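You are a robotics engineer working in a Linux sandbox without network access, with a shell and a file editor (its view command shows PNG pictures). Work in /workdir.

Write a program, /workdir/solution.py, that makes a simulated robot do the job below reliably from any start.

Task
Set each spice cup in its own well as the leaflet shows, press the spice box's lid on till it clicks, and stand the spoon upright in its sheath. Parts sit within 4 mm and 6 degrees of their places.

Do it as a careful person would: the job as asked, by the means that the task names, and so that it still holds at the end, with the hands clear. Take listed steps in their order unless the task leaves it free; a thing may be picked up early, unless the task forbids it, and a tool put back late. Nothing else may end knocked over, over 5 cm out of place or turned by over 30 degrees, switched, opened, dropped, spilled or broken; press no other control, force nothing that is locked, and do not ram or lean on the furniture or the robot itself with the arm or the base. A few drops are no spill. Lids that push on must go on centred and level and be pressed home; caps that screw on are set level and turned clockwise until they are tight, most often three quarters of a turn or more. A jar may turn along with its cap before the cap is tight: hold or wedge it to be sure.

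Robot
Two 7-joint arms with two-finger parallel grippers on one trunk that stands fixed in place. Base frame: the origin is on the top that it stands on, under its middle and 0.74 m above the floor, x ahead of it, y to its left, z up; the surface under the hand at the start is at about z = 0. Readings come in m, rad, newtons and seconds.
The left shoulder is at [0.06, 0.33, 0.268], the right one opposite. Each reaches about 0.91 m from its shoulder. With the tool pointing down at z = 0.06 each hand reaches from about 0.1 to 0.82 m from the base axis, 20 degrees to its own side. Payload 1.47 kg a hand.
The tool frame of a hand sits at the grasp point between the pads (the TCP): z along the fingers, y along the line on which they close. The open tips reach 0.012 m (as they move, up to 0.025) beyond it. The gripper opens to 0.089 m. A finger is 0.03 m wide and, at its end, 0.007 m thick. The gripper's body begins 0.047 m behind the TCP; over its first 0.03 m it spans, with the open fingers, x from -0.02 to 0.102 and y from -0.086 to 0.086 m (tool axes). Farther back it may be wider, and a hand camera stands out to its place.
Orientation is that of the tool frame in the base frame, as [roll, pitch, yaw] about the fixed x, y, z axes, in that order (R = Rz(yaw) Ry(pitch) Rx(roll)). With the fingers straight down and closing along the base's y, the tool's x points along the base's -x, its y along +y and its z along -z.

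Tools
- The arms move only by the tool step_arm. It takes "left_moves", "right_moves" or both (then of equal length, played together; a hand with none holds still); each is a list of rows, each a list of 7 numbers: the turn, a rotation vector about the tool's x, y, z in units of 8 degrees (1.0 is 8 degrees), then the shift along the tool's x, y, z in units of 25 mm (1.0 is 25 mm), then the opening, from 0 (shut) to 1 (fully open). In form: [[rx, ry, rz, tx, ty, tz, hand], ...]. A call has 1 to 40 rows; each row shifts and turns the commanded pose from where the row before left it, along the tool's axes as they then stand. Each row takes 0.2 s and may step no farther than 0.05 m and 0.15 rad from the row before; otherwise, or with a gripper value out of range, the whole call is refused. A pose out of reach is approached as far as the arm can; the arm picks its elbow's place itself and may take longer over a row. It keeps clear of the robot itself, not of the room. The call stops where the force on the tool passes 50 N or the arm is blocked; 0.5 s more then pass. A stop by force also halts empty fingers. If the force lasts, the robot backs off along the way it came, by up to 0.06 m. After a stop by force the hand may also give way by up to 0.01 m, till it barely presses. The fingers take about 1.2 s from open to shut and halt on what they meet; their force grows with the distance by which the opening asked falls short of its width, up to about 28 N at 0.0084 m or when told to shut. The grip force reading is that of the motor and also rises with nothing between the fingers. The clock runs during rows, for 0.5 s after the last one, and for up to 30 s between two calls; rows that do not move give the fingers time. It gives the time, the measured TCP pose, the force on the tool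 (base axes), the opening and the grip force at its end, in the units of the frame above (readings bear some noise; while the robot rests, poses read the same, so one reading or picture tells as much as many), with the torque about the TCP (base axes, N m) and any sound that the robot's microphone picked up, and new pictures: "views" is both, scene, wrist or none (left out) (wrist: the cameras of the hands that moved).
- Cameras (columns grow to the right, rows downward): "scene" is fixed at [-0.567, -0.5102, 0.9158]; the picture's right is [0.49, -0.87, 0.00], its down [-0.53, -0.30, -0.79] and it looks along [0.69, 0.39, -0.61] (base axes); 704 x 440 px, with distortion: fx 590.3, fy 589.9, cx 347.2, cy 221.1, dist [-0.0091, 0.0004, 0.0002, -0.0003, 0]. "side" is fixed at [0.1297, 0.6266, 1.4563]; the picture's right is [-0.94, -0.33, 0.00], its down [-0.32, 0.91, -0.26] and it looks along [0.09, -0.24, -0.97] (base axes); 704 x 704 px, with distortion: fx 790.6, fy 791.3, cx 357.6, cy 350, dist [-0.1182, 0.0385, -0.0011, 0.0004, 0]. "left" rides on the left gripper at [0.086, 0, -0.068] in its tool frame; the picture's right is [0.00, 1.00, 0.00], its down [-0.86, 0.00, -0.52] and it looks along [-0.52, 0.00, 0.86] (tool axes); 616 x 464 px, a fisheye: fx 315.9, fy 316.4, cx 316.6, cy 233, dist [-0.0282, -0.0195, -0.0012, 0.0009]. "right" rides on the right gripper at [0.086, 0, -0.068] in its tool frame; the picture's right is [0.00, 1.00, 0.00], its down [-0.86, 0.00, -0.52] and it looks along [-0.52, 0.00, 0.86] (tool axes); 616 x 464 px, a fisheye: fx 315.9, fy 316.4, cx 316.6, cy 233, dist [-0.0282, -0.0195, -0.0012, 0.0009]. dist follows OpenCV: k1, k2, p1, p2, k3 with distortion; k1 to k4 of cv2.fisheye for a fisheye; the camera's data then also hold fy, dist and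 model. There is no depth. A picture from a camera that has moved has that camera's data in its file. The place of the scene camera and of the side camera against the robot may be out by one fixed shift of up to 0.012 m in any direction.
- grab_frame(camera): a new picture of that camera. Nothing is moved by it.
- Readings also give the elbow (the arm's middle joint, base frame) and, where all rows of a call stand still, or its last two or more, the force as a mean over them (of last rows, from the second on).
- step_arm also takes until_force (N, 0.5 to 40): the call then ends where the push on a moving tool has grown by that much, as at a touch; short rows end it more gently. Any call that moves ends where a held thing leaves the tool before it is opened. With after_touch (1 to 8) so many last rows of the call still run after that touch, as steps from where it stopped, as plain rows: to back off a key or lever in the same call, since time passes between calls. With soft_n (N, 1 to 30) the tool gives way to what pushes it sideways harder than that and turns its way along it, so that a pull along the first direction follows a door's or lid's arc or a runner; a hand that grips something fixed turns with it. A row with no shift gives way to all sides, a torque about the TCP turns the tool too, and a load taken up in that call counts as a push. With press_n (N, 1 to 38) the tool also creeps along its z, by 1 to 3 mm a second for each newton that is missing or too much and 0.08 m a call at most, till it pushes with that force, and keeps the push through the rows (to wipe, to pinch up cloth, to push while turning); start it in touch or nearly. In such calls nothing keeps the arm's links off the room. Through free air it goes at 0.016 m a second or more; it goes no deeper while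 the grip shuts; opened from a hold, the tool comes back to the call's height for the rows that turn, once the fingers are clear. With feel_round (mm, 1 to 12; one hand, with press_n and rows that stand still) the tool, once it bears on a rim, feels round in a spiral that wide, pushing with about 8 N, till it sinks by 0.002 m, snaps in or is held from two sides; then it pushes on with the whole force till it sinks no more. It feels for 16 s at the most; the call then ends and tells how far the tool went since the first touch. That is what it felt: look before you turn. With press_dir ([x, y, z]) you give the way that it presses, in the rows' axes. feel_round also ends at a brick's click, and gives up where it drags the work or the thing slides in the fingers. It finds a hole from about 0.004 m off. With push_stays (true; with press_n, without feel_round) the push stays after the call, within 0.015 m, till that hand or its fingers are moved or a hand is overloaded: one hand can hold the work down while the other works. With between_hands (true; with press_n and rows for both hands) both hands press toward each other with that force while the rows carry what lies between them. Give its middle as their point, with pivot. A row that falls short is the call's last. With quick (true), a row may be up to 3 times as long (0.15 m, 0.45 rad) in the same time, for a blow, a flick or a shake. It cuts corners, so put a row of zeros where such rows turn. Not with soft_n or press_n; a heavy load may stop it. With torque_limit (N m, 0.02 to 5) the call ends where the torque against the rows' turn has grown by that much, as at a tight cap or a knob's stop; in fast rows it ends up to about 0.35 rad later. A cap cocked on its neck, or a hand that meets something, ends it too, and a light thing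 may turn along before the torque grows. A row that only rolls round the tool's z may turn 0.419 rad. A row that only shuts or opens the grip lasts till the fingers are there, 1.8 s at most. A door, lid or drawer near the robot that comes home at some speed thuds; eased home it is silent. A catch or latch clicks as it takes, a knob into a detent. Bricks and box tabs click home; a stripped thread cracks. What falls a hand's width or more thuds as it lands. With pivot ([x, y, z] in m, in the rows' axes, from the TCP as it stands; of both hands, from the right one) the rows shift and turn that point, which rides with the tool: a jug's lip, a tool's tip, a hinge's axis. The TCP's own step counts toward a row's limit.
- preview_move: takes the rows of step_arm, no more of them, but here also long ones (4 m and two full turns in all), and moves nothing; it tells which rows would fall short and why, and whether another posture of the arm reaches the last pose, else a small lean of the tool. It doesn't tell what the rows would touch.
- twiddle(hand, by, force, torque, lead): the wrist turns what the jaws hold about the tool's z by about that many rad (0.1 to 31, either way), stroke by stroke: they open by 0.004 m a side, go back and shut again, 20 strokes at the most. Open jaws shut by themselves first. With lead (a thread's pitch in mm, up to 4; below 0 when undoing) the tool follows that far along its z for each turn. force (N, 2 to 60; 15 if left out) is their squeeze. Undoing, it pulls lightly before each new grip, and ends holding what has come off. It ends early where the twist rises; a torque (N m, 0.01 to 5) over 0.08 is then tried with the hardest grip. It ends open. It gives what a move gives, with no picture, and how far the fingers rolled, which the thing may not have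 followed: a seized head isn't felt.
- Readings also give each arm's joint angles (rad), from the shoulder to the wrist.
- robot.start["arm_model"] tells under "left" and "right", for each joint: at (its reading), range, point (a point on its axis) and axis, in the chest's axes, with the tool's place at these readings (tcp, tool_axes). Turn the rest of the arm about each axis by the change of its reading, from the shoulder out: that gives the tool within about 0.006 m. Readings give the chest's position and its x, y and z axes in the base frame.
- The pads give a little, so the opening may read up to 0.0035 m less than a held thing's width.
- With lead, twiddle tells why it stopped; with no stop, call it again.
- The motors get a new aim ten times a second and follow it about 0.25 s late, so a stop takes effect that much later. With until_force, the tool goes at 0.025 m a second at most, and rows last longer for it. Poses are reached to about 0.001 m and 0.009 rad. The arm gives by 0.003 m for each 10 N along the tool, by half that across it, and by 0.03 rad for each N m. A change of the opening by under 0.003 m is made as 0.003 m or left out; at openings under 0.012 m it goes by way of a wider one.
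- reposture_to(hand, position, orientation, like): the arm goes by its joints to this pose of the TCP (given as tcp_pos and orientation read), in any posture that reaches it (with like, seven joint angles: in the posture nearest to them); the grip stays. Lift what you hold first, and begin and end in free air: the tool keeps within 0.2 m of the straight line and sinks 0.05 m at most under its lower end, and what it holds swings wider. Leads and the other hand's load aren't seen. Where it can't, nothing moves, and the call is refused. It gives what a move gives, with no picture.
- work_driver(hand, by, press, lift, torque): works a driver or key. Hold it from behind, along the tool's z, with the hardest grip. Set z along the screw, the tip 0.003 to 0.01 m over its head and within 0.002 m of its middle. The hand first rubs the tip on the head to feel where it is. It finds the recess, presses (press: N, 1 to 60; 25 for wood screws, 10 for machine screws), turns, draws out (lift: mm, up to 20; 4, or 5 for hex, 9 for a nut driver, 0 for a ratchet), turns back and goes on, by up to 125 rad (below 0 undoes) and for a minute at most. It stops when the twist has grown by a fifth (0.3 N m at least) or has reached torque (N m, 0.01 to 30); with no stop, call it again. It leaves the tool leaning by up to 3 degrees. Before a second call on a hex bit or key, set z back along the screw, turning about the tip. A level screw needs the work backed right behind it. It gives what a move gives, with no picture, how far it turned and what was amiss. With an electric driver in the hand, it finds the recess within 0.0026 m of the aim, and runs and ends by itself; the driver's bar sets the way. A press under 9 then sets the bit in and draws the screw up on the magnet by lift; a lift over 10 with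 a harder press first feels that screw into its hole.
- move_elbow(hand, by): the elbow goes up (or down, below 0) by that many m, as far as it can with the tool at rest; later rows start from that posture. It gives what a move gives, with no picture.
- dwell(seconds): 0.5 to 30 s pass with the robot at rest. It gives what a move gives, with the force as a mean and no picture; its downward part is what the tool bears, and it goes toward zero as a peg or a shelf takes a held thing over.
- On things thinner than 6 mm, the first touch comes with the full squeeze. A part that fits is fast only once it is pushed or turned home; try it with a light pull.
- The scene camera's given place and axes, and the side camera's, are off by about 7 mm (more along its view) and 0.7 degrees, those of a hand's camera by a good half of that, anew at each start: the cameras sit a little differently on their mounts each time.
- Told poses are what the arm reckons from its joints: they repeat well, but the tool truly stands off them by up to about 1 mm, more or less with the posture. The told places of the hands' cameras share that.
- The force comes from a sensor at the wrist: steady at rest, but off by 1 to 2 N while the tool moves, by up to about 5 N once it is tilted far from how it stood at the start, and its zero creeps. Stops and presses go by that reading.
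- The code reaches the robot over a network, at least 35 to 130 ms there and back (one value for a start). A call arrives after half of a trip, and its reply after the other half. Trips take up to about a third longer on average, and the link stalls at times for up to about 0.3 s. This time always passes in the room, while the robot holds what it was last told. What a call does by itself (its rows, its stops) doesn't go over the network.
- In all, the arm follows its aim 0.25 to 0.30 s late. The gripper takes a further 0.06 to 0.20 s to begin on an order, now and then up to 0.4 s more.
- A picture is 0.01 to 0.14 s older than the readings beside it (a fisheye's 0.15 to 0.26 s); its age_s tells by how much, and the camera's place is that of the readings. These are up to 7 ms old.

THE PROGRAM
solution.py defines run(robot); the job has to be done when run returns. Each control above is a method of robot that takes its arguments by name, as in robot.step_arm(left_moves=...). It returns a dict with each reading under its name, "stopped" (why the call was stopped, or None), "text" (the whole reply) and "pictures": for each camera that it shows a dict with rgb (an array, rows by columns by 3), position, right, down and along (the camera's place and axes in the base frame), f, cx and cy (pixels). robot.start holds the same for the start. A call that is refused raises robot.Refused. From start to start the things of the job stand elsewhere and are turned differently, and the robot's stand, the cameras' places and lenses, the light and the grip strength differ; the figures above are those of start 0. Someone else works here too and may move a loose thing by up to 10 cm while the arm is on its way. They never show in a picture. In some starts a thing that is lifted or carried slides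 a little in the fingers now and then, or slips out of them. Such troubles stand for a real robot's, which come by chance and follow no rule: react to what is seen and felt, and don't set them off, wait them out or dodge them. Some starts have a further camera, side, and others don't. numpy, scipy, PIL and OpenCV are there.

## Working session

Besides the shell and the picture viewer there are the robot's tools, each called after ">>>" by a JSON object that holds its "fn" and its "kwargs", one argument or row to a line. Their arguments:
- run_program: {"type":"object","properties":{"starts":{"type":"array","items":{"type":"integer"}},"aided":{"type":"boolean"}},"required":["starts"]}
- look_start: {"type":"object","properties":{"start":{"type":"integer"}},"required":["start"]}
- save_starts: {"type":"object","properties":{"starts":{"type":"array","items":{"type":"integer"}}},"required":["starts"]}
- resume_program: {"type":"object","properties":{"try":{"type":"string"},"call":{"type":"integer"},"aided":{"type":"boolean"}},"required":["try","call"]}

Start 0 reads:
time: 0.0
left_tcp_pos: [0.4421, 0.4534, 0.2945]
left_orientation: [-3.141, 0.0, -3.141]
left_force: [0.0, 0.0, 0.0]
left_torque: [0.0, 0.0, 0.0]
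left_grip_width: 0.0887
left_gripper_force: 0.1
left_joint angles: [-0.667, -0.276, 0.312, 2.119, 0.087, 1.286, 2.752]
left_elbow: [0.045, 0.298, 0.5641]
right_tcp_pos: [0.327, -0.3301, 0.2946]
right_orientation: [-3.142, 0.0, -3.141]
right_force: [0.0, 0.0, 0.0]
right_torque: [0.0, 0.0, 0.0]
right_grip_width: 0.0887
right_gripper_force: 0.1
right_joint angles: [1.127, -1.087, -0.672, 2.421, -0.588, 1.679, -2.44]
right_elbow: [-0.014, -0.561, 0.44]
chest position: [0.0001, -0.0001, 0.2679]
chest axes: [[1.0, 0.0, 0.0], [0.0, 1.0, 0.0], [0.0, 0.0, 1.0]]
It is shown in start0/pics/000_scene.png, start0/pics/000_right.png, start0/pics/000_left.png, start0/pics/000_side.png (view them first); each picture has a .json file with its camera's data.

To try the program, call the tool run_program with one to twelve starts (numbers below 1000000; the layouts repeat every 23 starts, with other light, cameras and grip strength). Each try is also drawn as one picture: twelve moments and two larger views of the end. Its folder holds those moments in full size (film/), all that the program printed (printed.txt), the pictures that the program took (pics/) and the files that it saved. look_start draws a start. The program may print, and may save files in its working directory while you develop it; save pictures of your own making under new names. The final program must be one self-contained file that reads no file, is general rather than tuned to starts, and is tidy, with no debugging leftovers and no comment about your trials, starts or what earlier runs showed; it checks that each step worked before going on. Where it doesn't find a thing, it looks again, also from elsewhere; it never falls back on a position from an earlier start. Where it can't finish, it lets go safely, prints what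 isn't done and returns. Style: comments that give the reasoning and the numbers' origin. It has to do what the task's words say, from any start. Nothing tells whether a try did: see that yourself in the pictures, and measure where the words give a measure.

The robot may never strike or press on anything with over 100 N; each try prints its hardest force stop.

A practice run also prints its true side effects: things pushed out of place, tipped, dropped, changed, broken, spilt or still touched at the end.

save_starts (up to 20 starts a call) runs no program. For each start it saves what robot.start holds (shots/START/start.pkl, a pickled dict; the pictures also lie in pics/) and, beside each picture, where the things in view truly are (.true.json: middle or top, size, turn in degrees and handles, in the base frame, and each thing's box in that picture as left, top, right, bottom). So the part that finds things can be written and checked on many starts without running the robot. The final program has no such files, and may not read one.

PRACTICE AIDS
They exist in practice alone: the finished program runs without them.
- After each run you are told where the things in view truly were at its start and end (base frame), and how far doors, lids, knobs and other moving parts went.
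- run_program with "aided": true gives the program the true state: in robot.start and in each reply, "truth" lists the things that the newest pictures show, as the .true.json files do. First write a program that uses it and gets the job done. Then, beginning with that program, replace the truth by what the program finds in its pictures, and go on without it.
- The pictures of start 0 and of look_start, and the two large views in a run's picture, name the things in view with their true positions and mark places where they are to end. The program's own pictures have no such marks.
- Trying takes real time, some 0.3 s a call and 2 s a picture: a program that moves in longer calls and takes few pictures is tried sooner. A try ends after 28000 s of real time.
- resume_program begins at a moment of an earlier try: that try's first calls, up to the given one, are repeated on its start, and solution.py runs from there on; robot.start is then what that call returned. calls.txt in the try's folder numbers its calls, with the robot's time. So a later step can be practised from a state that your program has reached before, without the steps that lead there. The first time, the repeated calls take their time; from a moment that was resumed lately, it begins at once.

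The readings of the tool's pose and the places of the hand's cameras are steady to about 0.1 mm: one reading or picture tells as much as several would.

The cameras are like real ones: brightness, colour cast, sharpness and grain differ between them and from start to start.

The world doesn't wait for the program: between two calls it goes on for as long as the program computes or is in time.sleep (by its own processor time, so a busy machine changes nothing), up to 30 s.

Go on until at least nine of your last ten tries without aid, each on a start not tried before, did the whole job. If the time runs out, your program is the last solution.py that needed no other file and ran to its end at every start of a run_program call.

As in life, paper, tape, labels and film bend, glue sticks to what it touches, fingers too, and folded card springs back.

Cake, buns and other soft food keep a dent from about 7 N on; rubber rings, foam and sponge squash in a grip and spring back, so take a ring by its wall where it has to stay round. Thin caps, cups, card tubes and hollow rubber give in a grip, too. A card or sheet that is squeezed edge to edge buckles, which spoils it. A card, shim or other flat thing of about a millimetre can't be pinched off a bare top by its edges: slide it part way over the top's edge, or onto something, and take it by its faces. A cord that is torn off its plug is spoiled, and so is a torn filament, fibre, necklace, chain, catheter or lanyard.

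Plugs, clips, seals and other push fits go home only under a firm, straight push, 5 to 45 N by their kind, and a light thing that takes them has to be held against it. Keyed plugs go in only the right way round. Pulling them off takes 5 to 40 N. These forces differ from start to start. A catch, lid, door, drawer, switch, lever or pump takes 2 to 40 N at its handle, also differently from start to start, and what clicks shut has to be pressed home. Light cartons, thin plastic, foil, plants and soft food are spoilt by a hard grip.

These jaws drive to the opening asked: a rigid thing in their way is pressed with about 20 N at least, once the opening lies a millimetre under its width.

```bash
cd /workdir; ls -laR . | head -60; for f in start0/pics/*.json; do echo $f; cat $f; echo; done; nproc; python3 -V; python3 -c "import cv2, scipy, numpy; print(cv2.__version__, scipy.__version__, numpy.__version__)"
```

```text
.:
total 16
drwxr-xr-x  4 agent agent 4096 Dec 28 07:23 .
drwxr-xr-x 22 root  root  4096 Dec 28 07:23 ..
drwxr-xr-x  2 agent agent 4096 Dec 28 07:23 pics
drwxr-xr-x  3 agent agent 4096 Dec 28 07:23 start0

./pics:
total 8
drwxr-xr-x 2 agent agent 4096 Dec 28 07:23 .
drwxr-xr-x 4 agent agent 4096 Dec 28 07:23 ..

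./start0:
total 12
drwxr-xr-x 3 agent agent 4096 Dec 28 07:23 .
drwxr-xr-x 4 agent agent 4096 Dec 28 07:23 ..
drwxr-xr-x 2 agent agent 4096 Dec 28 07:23 pics

./start0/pics:
total 1800
drwxr-xr-x 2 agent agent   4096 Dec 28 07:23 .
drwxr-xr-x 3 agent agent   4096 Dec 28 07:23 ..
-rw-r--r-- 1 agent agent    273 Jan  1  1970 000_left.json
-rw-r--r-- 1 agent agent 425643 Jan  1  1970 000_left.png
-rw-r--r-- 1 agent agent    274 Jan  1  1970 000_right.json
-rw-r--r-- 1 agent agent 426378 Jan  1  1970 000_right.png
-rw-r--r-- 1 agent agent    276 Jan  1  1970 000_scene.json
-rw-r--r-- 1 agent agent 369749 Jan  1  1970 000_scene.png
-rw-r--r-- 1 agent agent    278 Jan  1  1970 000_side.json
-rw-r--r-- 1 agent agent 588440 Jan  1  1970 000_side.png
start0/pics/000_left.json
{"position": [0.3546, 0.453, 0.3624], "right": [-0.0001, 1.0, 0.0007], "down": [0.8562, -0.0003, 0.5166], "along": [0.5166, 0.0007, -0.8562], "f": 315.9, "cx": 316.6, "cy": 233.0, "fy": 316.4, "dist": [-0.0282, -0.0195, -0.0012, 0.0009], "model": "fisheye", "age_s": 0.228}
start0/pics/000_right.json
{"position": [0.2406, -0.3293, 0.3618], "right": [0.0003, 1.0, 0.0004], "down": [0.8558, -0.0005, 0.5172], "along": [0.5172, 0.0002, -0.8558], "f": 315.9, "cx": 316.6, "cy": 233.0, "fy": 316.4, "dist": [-0.0282, -0.0195, -0.0012, 0.0009], "model": "fisheye", "age_s": 0.199}
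start0/pics/000_scene.json
{"position": [-0.567, -0.5102, 0.9158], "right": [0.492, -0.8706, 0.0], "down": [-0.5322, -0.3007, -0.7914], "along": [0.689, 0.3893, -0.6113], "f": 590.3, "cx": 347.2, "cy": 221.1, "fy": 589.9, "dist": [-0.0091, 0.0004, 0.0002, -0.0003, 0], "model": "radial", "age_s": 0.099}
start0/pics/000_side.json
{"position": [0.1297, 0.6266, 1.4563], "right": [-0.9431, -0.3324, 0.0], "down": [-0.3213, 0.9116, -0.2564], "along": [0.0852, -0.2418, -0.9666], "f": 790.6, "cx": 357.6, "cy": 350.0, "fy": 791.3, "dist": [-0.1182, 0.0385, -0.0011, 0.0004, 0], "model": "radial", "age_s": 0.095}
2
Python 3.13.15
4.12.0 1.16.1 2.3.5
```

View /workdir/start0/pics/000_scene.png

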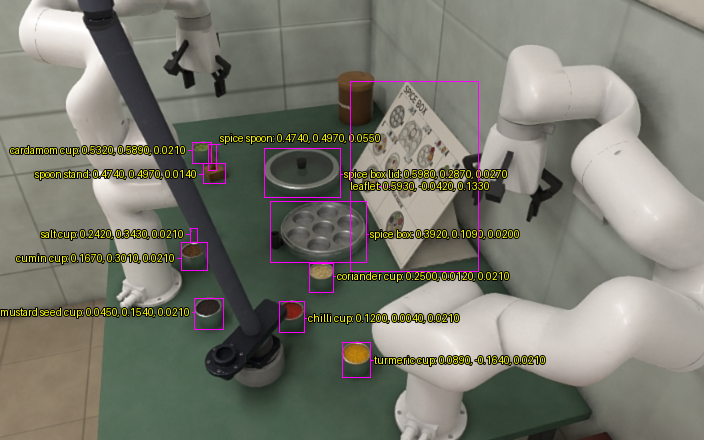

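View /workdir/start0/pics/000_right.png

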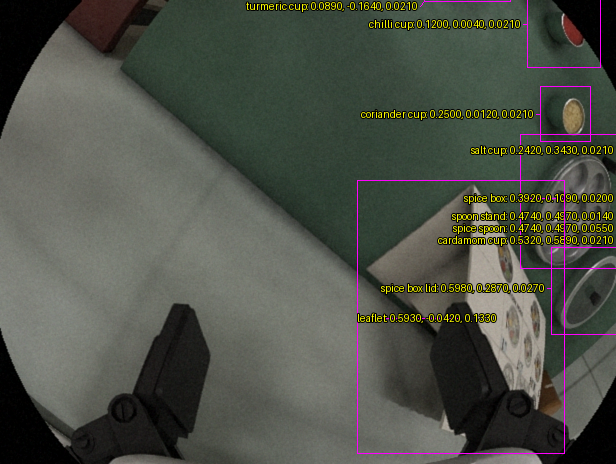

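View /workdir/start0/pics/000_left.png

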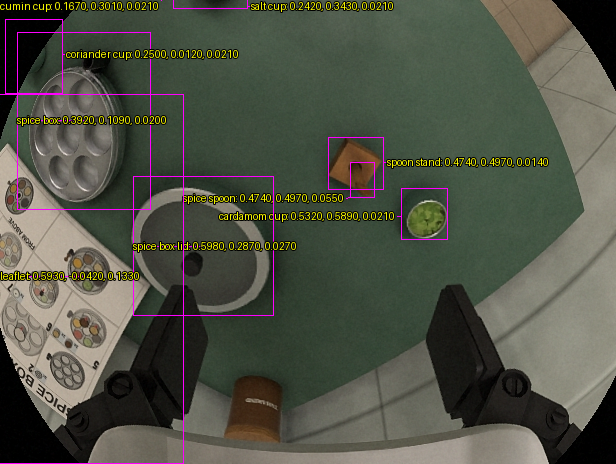

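View /workdir/start0/pics/000_side.png

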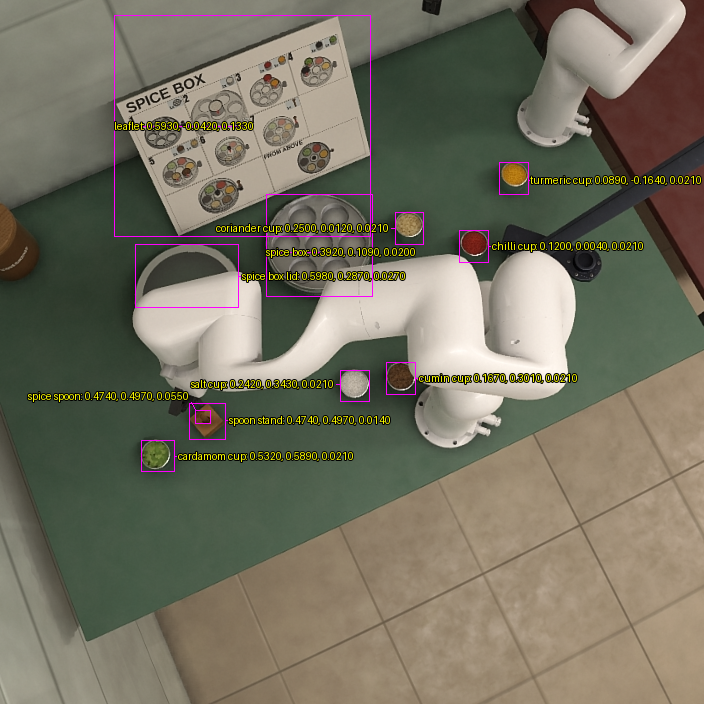

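>>> {"fn": "save_starts", "kwargs": {
  "starts": [0,1,2,3,4,5,6,7,8,9,10,11,12,13,14,15,16,17,18,19]
}}

```text
shots/0: start.pkl, pics/000_scene.true.json, pics/000_right.true.json, pics/000_left.true.json, pics/000_side.true.json
shots/1: start.pkl, pics/000_scene.true.json, pics/000_right.true.json, pics/000_left.true.json, pics/000_side.true.json
shots/2: start.pkl, pics/000_scene.true.json, pics/000_right.true.json, pics/000_left.true.json, pics/000_side.true.json
shots/3: start.pkl, pics/000_scene.true.json, pics/000_right.true.json, pics/000_left.true.json, pics/000_side.true.json
shots/4: start.pkl, pics/000_scene.true.json, pics/000_right.true.json, pics/000_left.true.json, pics/000_side.true.json
shots/5: start.pkl, pics/000_scene.true.json, pics/000_right.true.json, pics/000_left.true.json, pics/000_side.true.json
shots/6: start.pkl, pics/000_scene.true.json, pics/000_right.true.json, pics/000_left.true.json, pics/000_side.true.json
shots/7: start.pkl, pics/000_scene.true.json, pics/000_right.true.json, pics/000_left.true.json, pics/000_side.true.json
shots/8: start.pkl, pics/000_scene.true.json, pics/000_right.true.json, pics/000_left.true.json, pics/000_side.true.json
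shots/9: start.pkl, pics/000_scene.true.json, pics/000_right.true.json, pics/000_left.true.json, pics/000_side.true.json
shots/10: start.pkl, pics/000_scene.true.json, pics/000_right.true.json, pics/000_left.true.json, pics/000_side.true.json
shots/11: start.pkl, pics/000_scene.true.json, pics/000_right.true.json, pics/000_left.true.json, pics/000_side.true.json
shots/12: start.pkl, pics/000_scene.true.json, pics/000_right.true.json, pics/000_left.true.json, pics/000_side.true.json
shots/13: start.pkl, pics/000_scene.true.json, pics/000_right.true.json, pics/000_left.true.json, pics/000_side.true.json
shots/14: start.pkl, pics/000_scene.true.json, pics/000_right.true.json, pics/000_left.true.json, pics/000_side.true.json
shots/15: start.pkl, pics/000_scene.true.json, pics/000_right.true.json, pics/000_left.true.json, pics/000_side.true.json
shots/16: start.pkl, pics/000_scene.true.json, pics/000_right.true.json, pics/000_left.true.json, pics/000_side.true.json
shots/17: start.pkl, pics/000_scene.true.json, pics/000_right.true.json, pics/000_left.true.json, pics/000_side.true.json
shots/18: start.pkl, pics/000_scene.true.json, pics/000_right.true.json, pics/000_left.true.json, pics/000_side.true.json
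shots/19: start.pkl, pics/000_scene.true.json, pics/000_right.true.json, pics/000_left.true.json, pics/000_side.true.json
```

>>> {"fn": "save_starts", "kwargs": {
  "starts": [20,21,22,23,24,25,26,27,28,29,30,31,32,33,34,35,36,37,38,39]
}}

```text
shots/20: start.pkl, pics/000_scene.true.json, pics/000_right.true.json, pics/000_left.true.json, pics/000_side.true.json
shots/21: start.pkl, pics/000_scene.true.json, pics/000_right.true.json, pics/000_left.true.json, pics/000_side.true.json
shots/22: start.pkl, pics/000_scene.true.json, pics/000_right.true.json, pics/000_left.true.json, pics/000_side.true.json
shots/23: start.pkl, pics/000_scene.true.json, pics/000_right.true.json, pics/000_left.true.json, pics/000_side.true.json
shots/24: start.pkl, pics/000_scene.true.json, pics/000_right.true.json, pics/000_left.true.json, pics/000_side.true.json
shots/25: start.pkl, pics/000_scene.true.json, pics/000_right.true.json, pics/000_left.true.json, pics/000_side.true.json
shots/26: start.pkl, pics/000_scene.true.json, pics/000_right.true.json, pics/000_left.true.json, pics/000_side.true.json
shots/27: start.pkl, pics/000_scene.true.json, pics/000_right.true.json, pics/000_left.true.json, pics/000_side.true.json
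shots/28: start.pkl, pics/000_scene.true.json, pics/000_right.true.json, pics/000_left.true.json, pics/000_side.true.json
shots/29: start.pkl, pics/000_scene.true.json, pics/000_right.true.json, pics/000_left.true.json, pics/000_side.true.json
shots/30: start.pkl, pics/000_scene.true.json, pics/000_right.true.json, pics/000_left.true.json, pics/000_side.true.json
shots/31: start.pkl, pics/000_scene.true.json, pics/000_right.true.json, pics/000_left.true.json, pics/000_side.true.json
shots/32: start.pkl, pics/000_scene.true.json, pics/000_right.true.json, pics/000_left.true.json, pics/000_side.true.json
shots/33: start.pkl, pics/000_scene.true.json, pics/000_right.true.json, pics/000_left.true.json, pics/000_side.true.json
shots/34: start.pkl, pics/000_scene.true.json, pics/000_right.true.json, pics/000_left.true.json, pics/000_side.true.json
shots/35: start.pkl, pics/000_scene.true.json, pics/000_right.true.json, pics/000_left.true.json, pics/000_side.true.json
shots/36: start.pkl, pics/000_scene.true.json, pics/000_right.true.json, pics/000_left.true.json, pics/000_side.true.json
start 37: the simulator could not run this start; take another
shots/38: start.pkl, pics/000_scene.true.json, pics/000_right.true.json, pics/000_left.true.json, pics/000_side.true.json
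shots/39: start.pkl, pics/000_scene.true.json, pics/000_right.true.json, pics/000_left.true.json, pics/000_side.true.json
```

```bash
cd /workdir; ls shots/0 shots/0/pics; cat shots/0/pics/000_side.true.json; echo; python3 -c "
import pickle
d=pickle.load(open('shots/0/start.pkl','rb'))
for k,v in d.items():
    if k=='pictures':
        for c,p in v.items(): print(c,{a:(b.shape if a=='rgb' else b) for a,b in p.items()})
    else: print(k,repr(v))
"
```

```text
shots/0:
pics
start.pkl

shots/0/pics:
000_left.json
000_left.png
000_left.true.json
000_right.json
000_right.png
000_right.true.json
000_scene.json
000_scene.png
000_scene.true.json
000_side.json
000_side.png
000_side.true.json
{"time_s": 0.0, "things": [{"name": "spice box", "centre": [0.392, 0.109, 0.02], "size": [0.235, 0.206, 0.04], "yaw": 142.0, "tilt": 0, "foot_top_z": [0.0, 0.04], "box": [266, 194, 372, 296]}, {"name": "salt cup", "centre": [0.242, 0.343, 0.021], "size": [0.052, 0.051, 0.042], "yaw": -137.0, "tilt": 0, "foot_top_z": [0.0, 0.042], "box": [340, 370, 369, 401]}, {"name": "turmeric cup", "centre": [0.089, -0.164, 0.021], "size": [0.052, 0.051, 0.042], "yaw": 105.0, "tilt": 0, "foot_top_z": [0.0, 0.042], "box": [499, 162, 528, 194]}, {"name": "chilli cup", "centre": [0.12, 0.004, 0.021], "size": [0.052, 0.051, 0.042], "yaw": 160.0, "tilt": 0, "foot_top_z": [0.0, 0.042], "box": [459, 230, 488, 262]}, {"name": "cardamom cup", "centre": [0.532, 0.589, 0.021], "size": [0.052, 0.051, 0.042], "yaw": -73.0, "tilt": 0, "foot_top_z": [0.0, 0.042], "box": [141, 440, 174, 471]}, {"name": "mustard seed cup", "centre": [0.045, 0.154, 0.021], "size": [0.052, 0.051, 0.042], "yaw": -125.0, "tilt": 0, "foot_top_z": [0.0, 0.042]}, {"name": "coriander cup", "centre": [0.25, 0.012, 0.021], "size": [0.052, 0.051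, 0.042], "yaw": -38.0, "tilt": 0, "foot_top_z": [0.0, 0.042], "box": [395, 212, 423, 244]}, {"name": "cumin cup", "centre": [0.167, 0.301, 0.021], "size": [0.052, 0.051, 0.042], "yaw": 143.0, "tilt": 0, "foot_top_z": [0.0, 0.042], "box": [386, 362, 415, 394]}, {"name": "spice spoon", "centre": [0.474, 0.497, 0.055], "size": [0.019, 0.01, 0.101], "yaw": -118.0, "tilt": 0, "foot_top_z": [0.004, 0.105], "box": [195, 410, 210, 423]}, {"name": "spice box lid", "centre": [0.598, 0.287, 0.027], "size": [0.21, 0.21, 0.054], "yaw": -136.0, "tilt": 0, "foot_top_z": [0.0, 0.054], "box": [135, 244, 238, 307]}, {"name": "spoon stand", "centre": [0.474, 0.497, 0.014], "size": [0.044, 0.044, 0.028], "yaw": -118.0, "tilt": 0, "foot_top_z": [0.0, 0.028], "box": [189, 403, 225, 439]}, {"name": "leaflet", "centre": [0.593, -0.042, 0.133], "size": [0.42, 0.193, 0.265], "yaw": -135.0, "tilt": 0, "foot_top_z": [0.0, 0.265], "box": [114, 15, 370, 236]}]}
stopped None
text 'time: 0.0\nleft_tcp_pos: [0.4421, 0.4534, 0.2945]\nleft_orientation: [-3.141, 0.0, -3.141]\nleft_force: [0.0, 0.0, 0.0]\nleft_torque: [0.0, 0.0, 0.0]\nleft_grip_width: 0.0887\nleft_gripper_force: 0.1\nleft_joint angles: [-0.667, -0.276, 0.312, 2.119, 0.087, 1.286, 2.752]\nleft_elbow: [0.045, 0.298, 0.5641]\nright_tcp_pos: [0.327, -0.3301, 0.2946]\nright_orientation: [-3.142, 0.0, -3.141]\nright_force: [0.0, 0.0, 0.0]\nright_torque: [0.0, 0.0, 0.0]\nright_grip_width: 0.0887\nright_gripper_force: 0.1\nright_joint angles: [1.127, -1.087, -0.672, 2.421, -0.588, 1.679, -2.44]\nright_elbow: [-0.014, -0.561, 0.44]\nchest position: [0.0001, -0.0001, 0.2679]\nchest axes: [[1.0, 0.0, 0.0], [0.0, 1.0, 0.0], [0.0, 0.0, 1.0]]'
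time 0.0
left_tcp_pos [0.4421, 0.4534, 0.2945]
left_orientation [-3.141, 0.0, -3.141]
left_force [0.0, 0.0, 0.0]
left_torque [0.0, 0.0, 0.0]
left_grip_width 0.0887
left_gripper_force 0.1
left_joint angles [-0.667, -0.276, 0.312, 2.119, 0.087, 1.286, 2.752]
left_elbow [0.045, 0.298, 0.5641]
right_tcp_pos [0.327, -0.3301, 0.2946]
right_orientation [-3.142, 0.0, -3.141]
right_force [0.0, 0.0, 0.0]
right_torque [0.0, 0.0, 0.0]
right_grip_width 0.0887
right_gripper_force 0.1
right_joint angles [1.127, -1.087, -0.672, 2.421, -0.588, 1.679, -2.44]
right_elbow [-0.014, -0.561, 0.44]
chest position [0.0001, -0.0001, 0.2679]
chest axes [[1.0, 0.0, 0.0], [0.0, 1.0, 0.0], [0.0, 0.0, 1.0]]
scene {'position': array([-0.567 , -0.5102,  0.9158]), 'right': array([ 0.492 , -0.8706,  0.    ]), 'down': array([-0.5322, -0.3007, -0.7914]), 'along': array([ 0.689 ,  0.3893, -0.6113]), 'f': 590.3, 'cx': 347.2, 'cy': 221.1, 'fy': 589.9, 'dist': array([-0.0091,  0.0004,  0.0002, -0.0003,  0.    ]), 'model': 'radial', 'age_s': 0.099, 'rgb': (440, 704, 3)}
right {'position': array([ 0.2406, -0.3293,  0.3618]), 'right': array([3.e-04, 1.e+00, 4.e-04]), 'down': array([ 8.558e-01, -5.000e-04,  5.172e-01]), 'along': array([ 5.172e-01,  2.000e-04, -8.558e-01]), 'f': 315.9, 'cx': 316.6, 'cy': 233.0, 'fy': 316.4, 'dist': array([-0.0282, -0.0195, -0.0012,  0.0009]), 'model': 'fisheye', 'age_s': 0.199, 'rgb': (464, 616, 3)}
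left {'position': array([0.3546, 0.453 , 0.3624]), 'right': array([-1.e-04,  1.e+00,  7.e-04]), 'down': array([ 8.562e-01, -3.000e-04,  5.166e-01]), 'along': array([ 5.166e-01,  7.000e-04, -8.562e-01]), 'f': 315.9, 'cx': 316.6, 'cy': 233.0, 'fy': 316.4, 'dist': array([-0.0282, -0.0195, -0.0012,  0.0009]), 'model': 'fisheye', 'age_s': 0.228, 'rgb': (464, 616, 3)}
side {'position': array([0.1297, 0.6266, 1.4563]), 'right': array([-0.9431, -0.3324,  0.    ]), 'down': array([-0.3213,  0.9116, -0.2564]), 'along': array([ 0.0852, -0.2418, -0.9666]), 'f': 790.6, 'cx': 357.6, 'cy': 350.0, 'fy': 791.3, 'dist': array([-0.1182,  0.0385, -0.0011,  0.0004,  0.    ]), 'model': 'radial', 'age_s': 0.095, 'rgb': (704, 704, 3)}
arm_model {'left': {'at': [-0.66602, -0.27576, 0.31259, 2.11935, 0.08727, 1.28631, 2.75238], 'range': [[-3.05433, 3.05433], [-2.02458, 2.05949], [-3.05433, 3.05433], [-0.05236, 3.15905], [-3.05433, 3.05433], [-1.65806, 3.10669], [-3.05433, 3.05433]], 'point': [[0.06, 0.33, 0.0], [0.06, 0.33, 0.0], [-0.0027, 0.2807, 0.282], [0.0451, 0.2977, 0.2956], [0.3718, 0.4244, 0.2735], [0.3718, 0.4244, 0.2735], [0.4421, 0.4532, 0.1765]], 'axis': [[0.0, 0.0, -1.0], [-0.6179, 0.7863, 0.0], [0.214, 0.1682, -0.9622], [-0.3553, 0.931, 0.0837], [-0.888, -0.3641, 0.2808], [-0.3794, 0.9253, 0.0001], [0.0002, 0.0, 1.0]], 'slides': [False, False, False, False, False, False, False], 'tcp': [0.4421, 0.4533, 0.0267], 'tool_axes': [[-1.0, 0.0001, 0.0002], [0.0001, 1.0, 0.0], [-0.0002, 0.0, -1.0]]}, 'right': {'at': [1.12678, -1.08821, -0.6723, 2.4213, -0.58887, 1.67936, -2.44032], 'range': [[-3.05433, 3.05433], [-2.02458, 2.05949], [-3.05433, 3.05433], [-0.05236, 3.15905], [-3.05433, 3.05433], [-1.65806, 3.10669], [-3.05433, 3.05433]], 'point': [[0.06, -0.33, 0.0], [0.06, -0.33, 0.0], [-0.0515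, -0.5644, 0.136], [-0.0138, -0.5612, 0.1724], [0.2689, -0.379, 0.2736], [0.2689, -0.379, 0.2736], [0.327, -0.3301, 0.1766]], 'axis': [[0.0, 0.0, 1.0], [-0.903, 0.4296, 0.0], [-0.3805, -0.7999, 0.4641], [-0.5823, 0.5971, 0.5517], [0.7599, 0.641, 0.1082], [-0.6448, 0.7644, -0.0005], [0.0002, -0.0004, -1.0]], 'slides': [False, False, False, False, False, False, False], 'tcp': [0.327, -0.3301, 0.0268], 'tool_axes': [[-1.0, 0.0005, -0.0002], [0.0005, 1.0, -0.0004], [0.0002, -0.0004, -1.0]]}}
```

```bash
cd /workdir; mkdir -p tmp; cat > tmp/mont.py <<'E'
import pickle, numpy as np, cv2, json, os
for g,(a,b) in enumerate([(0,6),(6,12),(12,18),(18,24)]):
    ims=[]
    for s in range(a,b):
        d=pickle.load(open(f'shots/{s}/start.pkl','rb'))
        im=d['pictures']['scene']['rgb'][:,:,::-1].copy()
        cv2.putText(im,f"{s} {list(d['pictures'])}",(5,20),0,0.6,(0,255,255),2)
        ims.append(im)
    cv2.imwrite(f'tmp/m{g}.png',np.vstack([np.hstack(ims[i:i+2]) for i in (0,2,4)]))
for s in range(40):
    if not os.path.exists(f'shots/{s}/start.pkl'): continue
    d=pickle.load(open(f'shots/{s}/start.pkl','rb'))
    th={}
    for c in d['pictures']:
        for t in json.load(open(f'shots/{s}/pics/000_{c}.true.json'))['things']: th[t['name']]=t
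    print(s,list(d['pictures']),d['left_tcp_pos'],d['right_tcp_pos'],np.round(d['pictures']['scene']['position'],2), d['pictures']['scene']['rgb'].shape, d['pictures']['left']['rgb'].shape)
    if s<24:
      print('    ',' | '.join(f"{n.replace(' cup','').replace('spice ','')} {t['centre'][0]:.2f},{t['centre'][1]:.2f}"+('' if 'cup' in n else f" y{t['yaw']:.0f} {t['size']}") for n,t in th.items()))
E
python3 tmp/mont.py
```

```text
0 ['scene', 'right', 'left', 'side'] [0.4421, 0.4534, 0.2945] [0.327, -0.3301, 0.2946] [-0.57 -0.51  0.92] (440, 704, 3) (464, 616, 3)
     box 0.39,0.11 y142 [0.235, 0.206, 0.04] | salt 0.24,0.34 | turmeric 0.09,-0.16 | chilli 0.12,0.00 | cardamom 0.53,0.59 | mustard seed 0.04,0.15 | coriander 0.25,0.01 | cumin 0.17,0.30 | spoon 0.47,0.50 y-118 [0.019, 0.01, 0.101] | box lid 0.60,0.29 y-136 [0.21, 0.21, 0.054] | spoon stand 0.47,0.50 y-118 [0.044, 0.044, 0.028] | leaflet 0.59,-0.04 y-135 [0.42, 0.193, 0.265]
1 ['scene', 'right', 'left', 'side'] [0.3784, 0.5179, 0.3455] [0.4624, 0.0229, 0.2551] [-0.25 -0.09  0.91] (440, 704, 3) (464, 616, 3)
     box 0.38,0.14 y-150 [0.235, 0.206, 0.04] | salt 0.72,0.49 | turmeric 0.16,0.04 | chilli 0.24,0.32 | cardamom 0.42,0.37 | mustard seed 0.14,0.16 | coriander 0.11,-0.19 | cumin 0.21,0.24 | spoon 0.51,0.50 y-98 [0.019, 0.01, 0.101] | box lid 0.60,0.30 y-135 [0.21, 0.21, 0.054] | leaflet 0.59,-0.04 y-135 [0.42, 0.193, 0.265] | spoon stand 0.51,0.50 y-98 [0.044, 0.044, 0.028]
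2 ['scene', 'right', 'left', 'side'] [0.3904, 0.5086, 0.3363] [0.4598, 0.052, 0.2596] [ 0.01 -0.18  0.93] (440, 704, 3) (464, 616, 3)
     box 0.34,0.12 y-135 [0.235, 0.206, 0.04] | salt 0.28,0.37 | turmeric 0.13,-0.14 | chilli 0.20,0.28 | cardamom 0.64,0.52 | mustard seed 0.50,0.07 | coriander 0.23,-0.10 | cumin 0.11,0.10 | spoon 0.48,0.43 y-170 [0.019, 0.01, 0.101] | box lid 0.58,0.25 y-136 [0.21, 0.21, 0.054] | leaflet 0.56,-0.08 y-135 [0.42, 0.193, 0.265] | spoon stand 0.48,0.43 y-170 [0.044, 0.044, 0.028]
3 ['scene', 'right', 'left', 'side'] [0.3759, 0.541, 0.3499] [0.4628, 0.0073, 0.3111] [-0.23 -0.11  0.77] (440, 704, 3) (464, 616, 3)
     box 0.39,0.16 y-136 [0.235, 0.206, 0.04] | salt 0.66,0.57 | turmeric 0.16,-0.00 | chilli 0.18,0.09 | cardamom 0.26,0.27 | mustard seed 0.25,-0.09 | coriander 0.10,0.15 | cumin 0.30,-0.01 | spoon 0.71,0.44 y-164 [0.019, 0.01, 0.101] | box lid 0.60,0.30 y-135 [0.21, 0.21, 0.054] | leaflet 0.65,0.04 y-135 [0.42, 0.193, 0.265]
4 ['scene', 'right', 'left', 'side'] [0.3631, 0.5281, 0.3505] [0.4622, 0.0254, 0.2624] [0.9  0.45 0.9 ] (440, 704, 3) (464, 616, 3)
     box 0.42,0.13 y-148 [0.235, 0.206, 0.04] | salt 0.58,0.25 | turmeric 0.29,-0.04 | chilli 0.20,0.05 | cardamom 0.42,0.41 | mustard seed 0.25,0.27 | coriander 0.12,0.16 | cumin 0.14,-0.08 | spoon 0.47,0.54 y-103 [0.019, 0.01, 0.101] | box lid 0.71,0.37 y-125 [0.21, 0.21, 0.054] | leaflet 0.59,-0.04 y-135 [0.42, 0.193, 0.265] | spoon stand 0.47,0.54 y-103 [0.044, 0.044, 0.028]
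5 ['scene', 'right', 'left', 'side'] [0.3459, 0.5344, 0.3517] [0.4624, 0.0186, 0.3104] [-0.13 -0.26  0.69] (440, 704, 3) (464, 616, 3)
     box 0.42,0.12 y-138 [0.235, 0.206, 0.04] | salt 0.53,0.52 | turmeric 0.20,0.07 | chilli 0.40,0.37 | cardamom 0.27,0.46 | mustard seed 0.33,-0.07 | coriander 0.31,0.26 | cumin 0.23,0.16 | spoon 0.60,0.48 y-116 [0.019, 0.01, 0.101] | box lid 0.72,0.35 y128 [0.21, 0.21, 0.054] | leaflet 0.59,-0.04 y-135 [0.42, 0.193, 0.265] | spoon stand 0.60,0.48 y-116 [0.044, 0.044, 0.028]
6 ['scene', 'right', 'left', 'side'] [0.3541, 0.3995, 0.3497] [0.4626, 0.0094, 0.3071] [-0.66 -0.61  1.1 ] (440, 704, 3) (464, 616, 3)
     box 0.36,0.14 y-135 [0.235, 0.206, 0.04] | salt 0.42,0.40 | turmeric 0.20,0.00 | chilli 0.19,0.29 | cardamom 0.29,0.36 | mustard seed 0.27,-0.06 | coriander 0.10,0.21 | cumin 0.15,0.09 | spoon 0.72,0.42 y-106 [0.019, 0.01, 0.101] | box lid 0.58,0.30 y-138 [0.21, 0.21, 0.054] | leaflet 0.57,-0.05 y-134 [0.42, 0.193, 0.265]
7 ['scene', 'right', 'left', 'side'] [0.3721, 0.5215, 0.3462] [0.3848, 0.0716, 0.3497] [0.62 0.74 0.84] (440, 704, 3) (464, 616, 3)
     box 0.41,0.14 y147 [0.235, 0.206, 0.04] | salt 0.45,0.40 | turmeric 0.07,-0.12 | chilli 0.17,0.26 | cardamom 0.31,0.39 | mustard seed 0.27,0.28 | coriander 0.28,-0.01 | cumin 0.13,0.03 | spoon 0.51,0.54 y-148 [0.019, 0.01, 0.101] | box lid 0.60,0.30 y-135 [0.21, 0.21, 0.054] | leaflet 0.59,-0.04 y-134 [0.42, 0.193, 0.265] | spoon stand 0.51,0.54 y-148 [0.044, 0.044, 0.028]
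8 ['scene', 'right', 'left', 'side'] [0.4265, 0.478, 0.2743] [0.3888, 0.0447, 0.2771] [-1.61  0.03  1.23] (440, 704, 3) (464, 616, 3)
     box 0.38,0.12 y-121 [0.235, 0.206, 0.04] | salt 0.41,0.55 | turmeric 0.28,-0.08 | chilli 0.20,0.22 | cardamom 0.28,0.44 | mustard seed 0.25,0.28 | coriander 0.19,-0.11 | cumin 0.24,-0.01 | spoon 0.56,0.53 y-169 [0.019, 0.01, 0.101] | box lid 0.59,0.28 y-132 [0.21, 0.21, 0.054] | leaflet 0.59,-0.04 y-135 [0.42, 0.193, 0.265] | spoon stand 0.56,0.53 y-169 [0.044, 0.044, 0.028]
9 ['scene', 'right', 'left', 'side'] [0.3557, 0.5328, 0.3503] [0.4633, 0.0149, 0.2725] [0.94 0.33 0.87] (440, 704, 3) (464, 616, 3)
     box 0.39,0.15 y-141 [0.235, 0.206, 0.04] | salt 0.59,0.62 | turmeric 0.29,-0.07 | chilli 0.12,0.02 | cardamom 0.36,0.44 | mustard seed 0.27,0.28 | coriander 0.18,0.09 | cumin 0.25,0.01 | spoon 0.48,0.49 y-161 [0.019, 0.01, 0.101] | box lid 0.60,0.30 y-135 [0.21, 0.21, 0.054] | leaflet 0.56,-0.04 y-135 [0.42, 0.193, 0.265] | spoon stand 0.48,0.49 y-161 [0.044, 0.044, 0.028]
10 ['scene', 'right', 'left', 'side'] [0.315, 0.4895, 0.3227] [0.3837, 0.0759, 0.3329] [-0.14 -0.27  0.88] (440, 704, 3) (464, 616, 3)
     box 0.34,0.16 y135 [0.235, 0.206, 0.04] | salt 0.39,0.48 | turmeric 0.04,0.14 | chilli 0.18,0.06 | cardamom 0.66,0.41 | mustard seed 0.09,-0.16 | coriander 0.19,0.33 | cumin 0.22,-0.14 | spoon 0.66,0.50 y-145 [0.019, 0.01, 0.101] | box lid 0.55,0.30 y-137 [0.21, 0.21, 0.054] | leaflet 0.56,-0.06 y-135 [0.42, 0.193, 0.265]
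11 ['scene', 'right', 'left', 'side'] [0.4106, 0.4378, 0.3415] [0.3893, 0.0399, 0.2885] [-0.5  -0.2   1.07] (440, 704, 3) (464, 616, 3)
     box 0.34,0.17 y-136 [0.235, 0.206, 0.04] | salt 0.19,0.25 | turmeric 0.10,-0.16 | chilli 0.20,0.06 | cardamom 0.42,0.36 | mustard seed 0.15,-0.08 | coriander 0.33,-0.06 | cumin 0.13,0.14 | spoon 0.57,0.52 y-167 [0.019, 0.01, 0.101] | box lid 0.60,0.30 y-135 [0.21, 0.21, 0.054] | leaflet 0.58,-0.04 y-133 [0.42, 0.193, 0.265] | spoon stand 0.57,0.52 y-167 [0.044, 0.044, 0.028]
12 ['scene', 'right', 'left', 'side'] [0.374, 0.4406, 0.3308] [0.3896, 0.0412, 0.3456] [-1.5  -0.15  1.39] (440, 704, 3) (464, 616, 3)
     box 0.40,0.14 y-132 [0.235, 0.206, 0.04] | salt 0.37,0.47 | turmeric 0.07,-0.14 | chilli 0.35,-0.07 | cardamom 0.20,0.27 | mustard seed 0.19,-0.03 | coriander 0.14,0.06 | cumin 0.07,0.18 | spoon 0.61,0.54 y-98 [0.019, 0.01, 0.101] | box lid 0.61,0.30 y-135 [0.21, 0.21, 0.054] | leaflet 0.56,-0.07 y-136 [0.42, 0.193, 0.265] | spoon stand 0.61,0.54 y-98 [0.044, 0.044, 0.028]
13 ['scene', 'right', 'left', 'side'] [0.3413, 0.4966, 0.3502] [0.4972, 0.0099, 0.2505] [0.87 0.35 0.87] (440, 704, 3) (464, 616, 3)
     box 0.43,0.15 y-119 [0.235, 0.206, 0.04] | salt 0.34,0.33 | turmeric 0.31,0.01 | chilli 0.17,0.04 | cardamom 0.38,0.52 | mustard seed 0.04,-0.15 | coriander 0.18,0.24 | cumin 0.08,0.05 | spoon 0.50,0.43 y-164 [0.019, 0.01, 0.101] | box lid 0.64,0.32 y-140 [0.21, 0.21, 0.054] | leaflet 0.59,-0.04 y-135 [0.42, 0.193, 0.265] | spoon stand 0.50,0.43 y-164 [0.044, 0.044, 0.028]
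14 ['scene', 'right', 'left', 'side'] [0.3932, 0.4239, 0.3094] [0.3866, 0.0638, 0.3474] [-0.79  0.05  0.88] (440, 704, 3) (464, 616, 3)
     box 0.37,0.13 y-137 [0.235, 0.206, 0.04] | salt 0.48,0.54 | turmeric 0.09,-0.16 | chilli 0.25,0.01 | cardamom 0.29,0.33 | mustard seed 0.27,-0.14 | coriander 0.14,0.14 | cumin 0.14,-0.08 | spoon 0.62,0.51 y-140 [0.019, 0.01, 0.101] | box lid 0.57,0.31 y-140 [0.21, 0.21, 0.054] | leaflet 0.54,-0.07 y-136 [0.42, 0.193, 0.265] | spoon stand 0.62,0.51 y-140 [0.044, 0.044, 0.028]
15 ['scene', 'right', 'left', 'side'] [0.3448, 0.4936, 0.3509] [0.3907, 0.0295, 0.3108] [0.8  0.49 0.86] (440, 704, 3) (464, 616, 3)
     box 0.39,0.14 y-136 [0.235, 0.206, 0.04] | salt 0.35,0.46 | turmeric 0.10,-0.04 | chilli 0.16,0.04 | cardamom 0.26,0.33 | mustard seed 0.30,-0.08 | coriander 0.16,0.23 | cumin 0.16,-0.11 | spoon 0.50,0.55 y-168 [0.019, 0.01, 0.101] | box lid 0.60,0.30 y-135 [0.21, 0.21, 0.054] | leaflet 0.58,-0.05 y-136 [0.42, 0.193, 0.265] | spoon stand 0.50,0.55 y-168 [0.044, 0.044, 0.028]
16 ['scene', 'right', 'left', 'side'] [0.403, 0.4985, 0.2687] [0.5415, 0.0202, 0.2474] [-0.05 -0.18  0.83] (440, 704, 3) (464, 616, 3)
     box 0.39,0.10 y135 [0.235, 0.206, 0.04] | salt 0.36,0.36 | turmeric 0.23,0.18 | chilli 0.23,0.30 | cardamom 0.40,0.43 | mustard seed 0.30,-0.09 | coriander 0.07,0.14 | cumin 0.21,-0.04 | spoon 0.69,0.43 y-137 [0.019, 0.01, 0.101] | box lid 0.60,0.30 y-135 [0.21, 0.21, 0.054] | leaflet 0.58,-0.03 y-134 [0.42, 0.193, 0.265] | spoon stand 0.69,0.43 y-137 [0.044, 0.044, 0.028]
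17 ['scene', 'right', 'left', 'side'] [0.4304, 0.4749, 0.2456] [0.4628, 0.014, 0.3311] [-1.48 -0.11  1.35] (440, 704, 3) (464, 616, 3)
     box 0.37,0.14 y143 [0.235, 0.206, 0.04] | salt 0.41,0.46 | turmeric 0.21,-0.10 | chilli 0.24,-0.01 | cardamom 0.46,0.57 | mustard seed 0.27,0.31 | coriander 0.16,0.25 | cumin 0.07,0.15 | spoon 0.63,0.50 y-152 [0.019, 0.01, 0.101] | box lid 0.60,0.30 y-135 [0.21, 0.21, 0.054] | leaflet 0.58,-0.04 y-137 [0.42, 0.193, 0.265] | spoon stand 0.63,0.50 y-152 [0.044, 0.044, 0.028]
18 ['scene', 'right', 'left', 'side'] [0.3753, 0.3803, 0.302] [0.39, -0.0373, 0.3139] [-0.19 -0.2   0.87] (440, 704, 3) (464, 616, 3)
     box 0.33,0.08 y-46 [0.235, 0.206, 0.04] | salt 0.52,0.57 | turmeric 0.10,-0.04 | chilli 0.08,0.08 | cardamom 0.32,0.34 | mustard seed 0.03,-0.13 | coriander 0.19,-0.12 | cumin 0.21,0.21 | spoon 0.60,0.40 y-162 [0.019, 0.01, 0.101] | box lid 0.53,0.23 y-140 [0.21, 0.21, 0.054] | leaflet 0.58,-0.04 y-134 [0.42, 0.193, 0.265] | spoon stand 0.60,0.40 y-162 [0.044, 0.044, 0.028]
19 ['scene', 'right', 'left', 'side'] [0.4315, 0.5011, 0.3373] [0.4631, 0.0009, 0.2902] [0.88 0.48 0.87] (440, 704, 3) (464, 616, 3)
     box 0.40,0.13 y-147 [0.235, 0.206, 0.04] | salt 0.21,0.42 | turmeric 0.05,-0.10 | chilli 0.13,0.05 | cardamom 0.45,0.39 | mustard seed 0.20,0.22 | coriander 0.23,-0.04 | cumin 0.12,-0.17 | spoon 0.60,0.52 y-166 [0.019, 0.01, 0.101] | box lid 0.60,0.30 y-135 [0.21, 0.21, 0.054] | leaflet 0.59,-0.03 y-137 [0.42, 0.193, 0.265] | spoon stand 0.60,0.52 y-166 [0.044, 0.044, 0.028]
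20 ['scene', 'right', 'left', 'side'] [0.3783, 0.5052, 0.3346] [0.4621, 0.0209, 0.3428] [-1.48 -0.46  1.31] (440, 704, 3) (464, 616, 3)
     box 0.41,0.14 y124 [0.235, 0.206, 0.04] | salt 0.38,0.41 | turmeric 0.10,-0.13 | chilli 0.14,0.12 | cardamom 0.31,0.52 | mustard seed 0.32,0.34 | coriander 0.12,-0.02 | cumin 0.25,0.05 | spoon 0.71,0.45 y-130 [0.019, 0.01, 0.101] | box lid 0.61,0.29 y-133 [0.21, 0.21, 0.054] | leaflet 0.59,-0.04 y-135 [0.42, 0.193, 0.265]
21 ['scene', 'right', 'left', 'side'] [0.3975, 0.3653, 0.3072] [0.3891, 0.0449, 0.319] [-0.35 -0.23  0.82] (440, 704, 3) (464, 616, 3)
     box 0.38,0.14 y135 [0.235, 0.206, 0.04] | salt 0.45,0.52 | turmeric 0.02,-0.20 | chilli 0.26,-0.12 | cardamom 0.20,0.35 | mustard seed 0.17,0.18 | coriander 0.16,-0.06 | cumin 0.18,0.07 | spoon 0.60,0.47 y-159 [0.019, 0.01, 0.101] | box lid 0.56,0.28 y-131 [0.21, 0.21, 0.054] | leaflet 0.65,0.03 y-135 [0.42, 0.193, 0.265] | spoon stand 0.60,0.47 y-159 [0.044, 0.044, 0.028]
22 ['scene', 'right', 'left', 'side'] [0.2062, 0.7027, 0.3503] [0.3275, -0.3308, 0.2162] [0.43 0.9  0.98] (440, 704, 3) (464, 616, 3)
     box 0.41,0.12 y-122 [0.235, 0.206, 0.04] | salt 0.51,0.51 | turmeric 0.16,-0.11 | chilli 0.30,-0.14 | cardamom 0.71,0.45 | mustard seed 0.21,0.00 | coriander 0.18,0.08 | cumin 0.15,0.27 | spoon 0.60,0.50 y-134 [0.019, 0.01, 0.101] | box lid 0.60,0.30 y-135 [0.21, 0.21, 0.054] | leaflet 0.59,-0.04 y-135 [0.42, 0.193, 0.265]
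23 ['scene', 'right', 'left', 'side'] [0.3626, 0.5276, 0.3286] [0.3272, -0.3298, 0.2162] [-0.31 -0.35  0.73] (440, 704, 3) (464, 616, 3)Traceback (most recent call last):
  File "/workdir/tmp/mont.py", line 18, in <module>
    print('    ',' | '.join(f"{n.replace(' cup','').replace('spice ','')} {t['centre'][0]:.2f},{t['centre'][1]:.2f}"+('' if 'cup' in n else f" y{t['yaw']:.0f} {t['size']}") for n,t in th.items()))
                 ~~~~~~~~~~^^^^^^^^^^^^^^^^^^^^^^^^^^^^^^^^^^^^^^^^^^^^^^^^^^^^^^^^^^^^^^^^^^^^^^^^^^^^^^^^^^^^^^^^^^^^^^^^^^^^^^^^^^^^^^^^^^^^^^^^^^^^^^^^^^^^^^^^^^^^^^^^^^^^^^^^^^^^^^^^^^^^^^^^
  File "/workdir/tmp/mont.py", line 18, in <genexpr>
    print('    ',' | '.join(f"{n.replace(' cup','').replace('spice ','')} {t['centre'][0]:.2f},{t['centre'][1]:.2f}"+('' if 'cup' in n else f" y{t['yaw']:.0f} {t['size']}") for n,t in th.items()))
                                                                                                                                                 ~^^^^^^^
KeyError: 'yaw'
```

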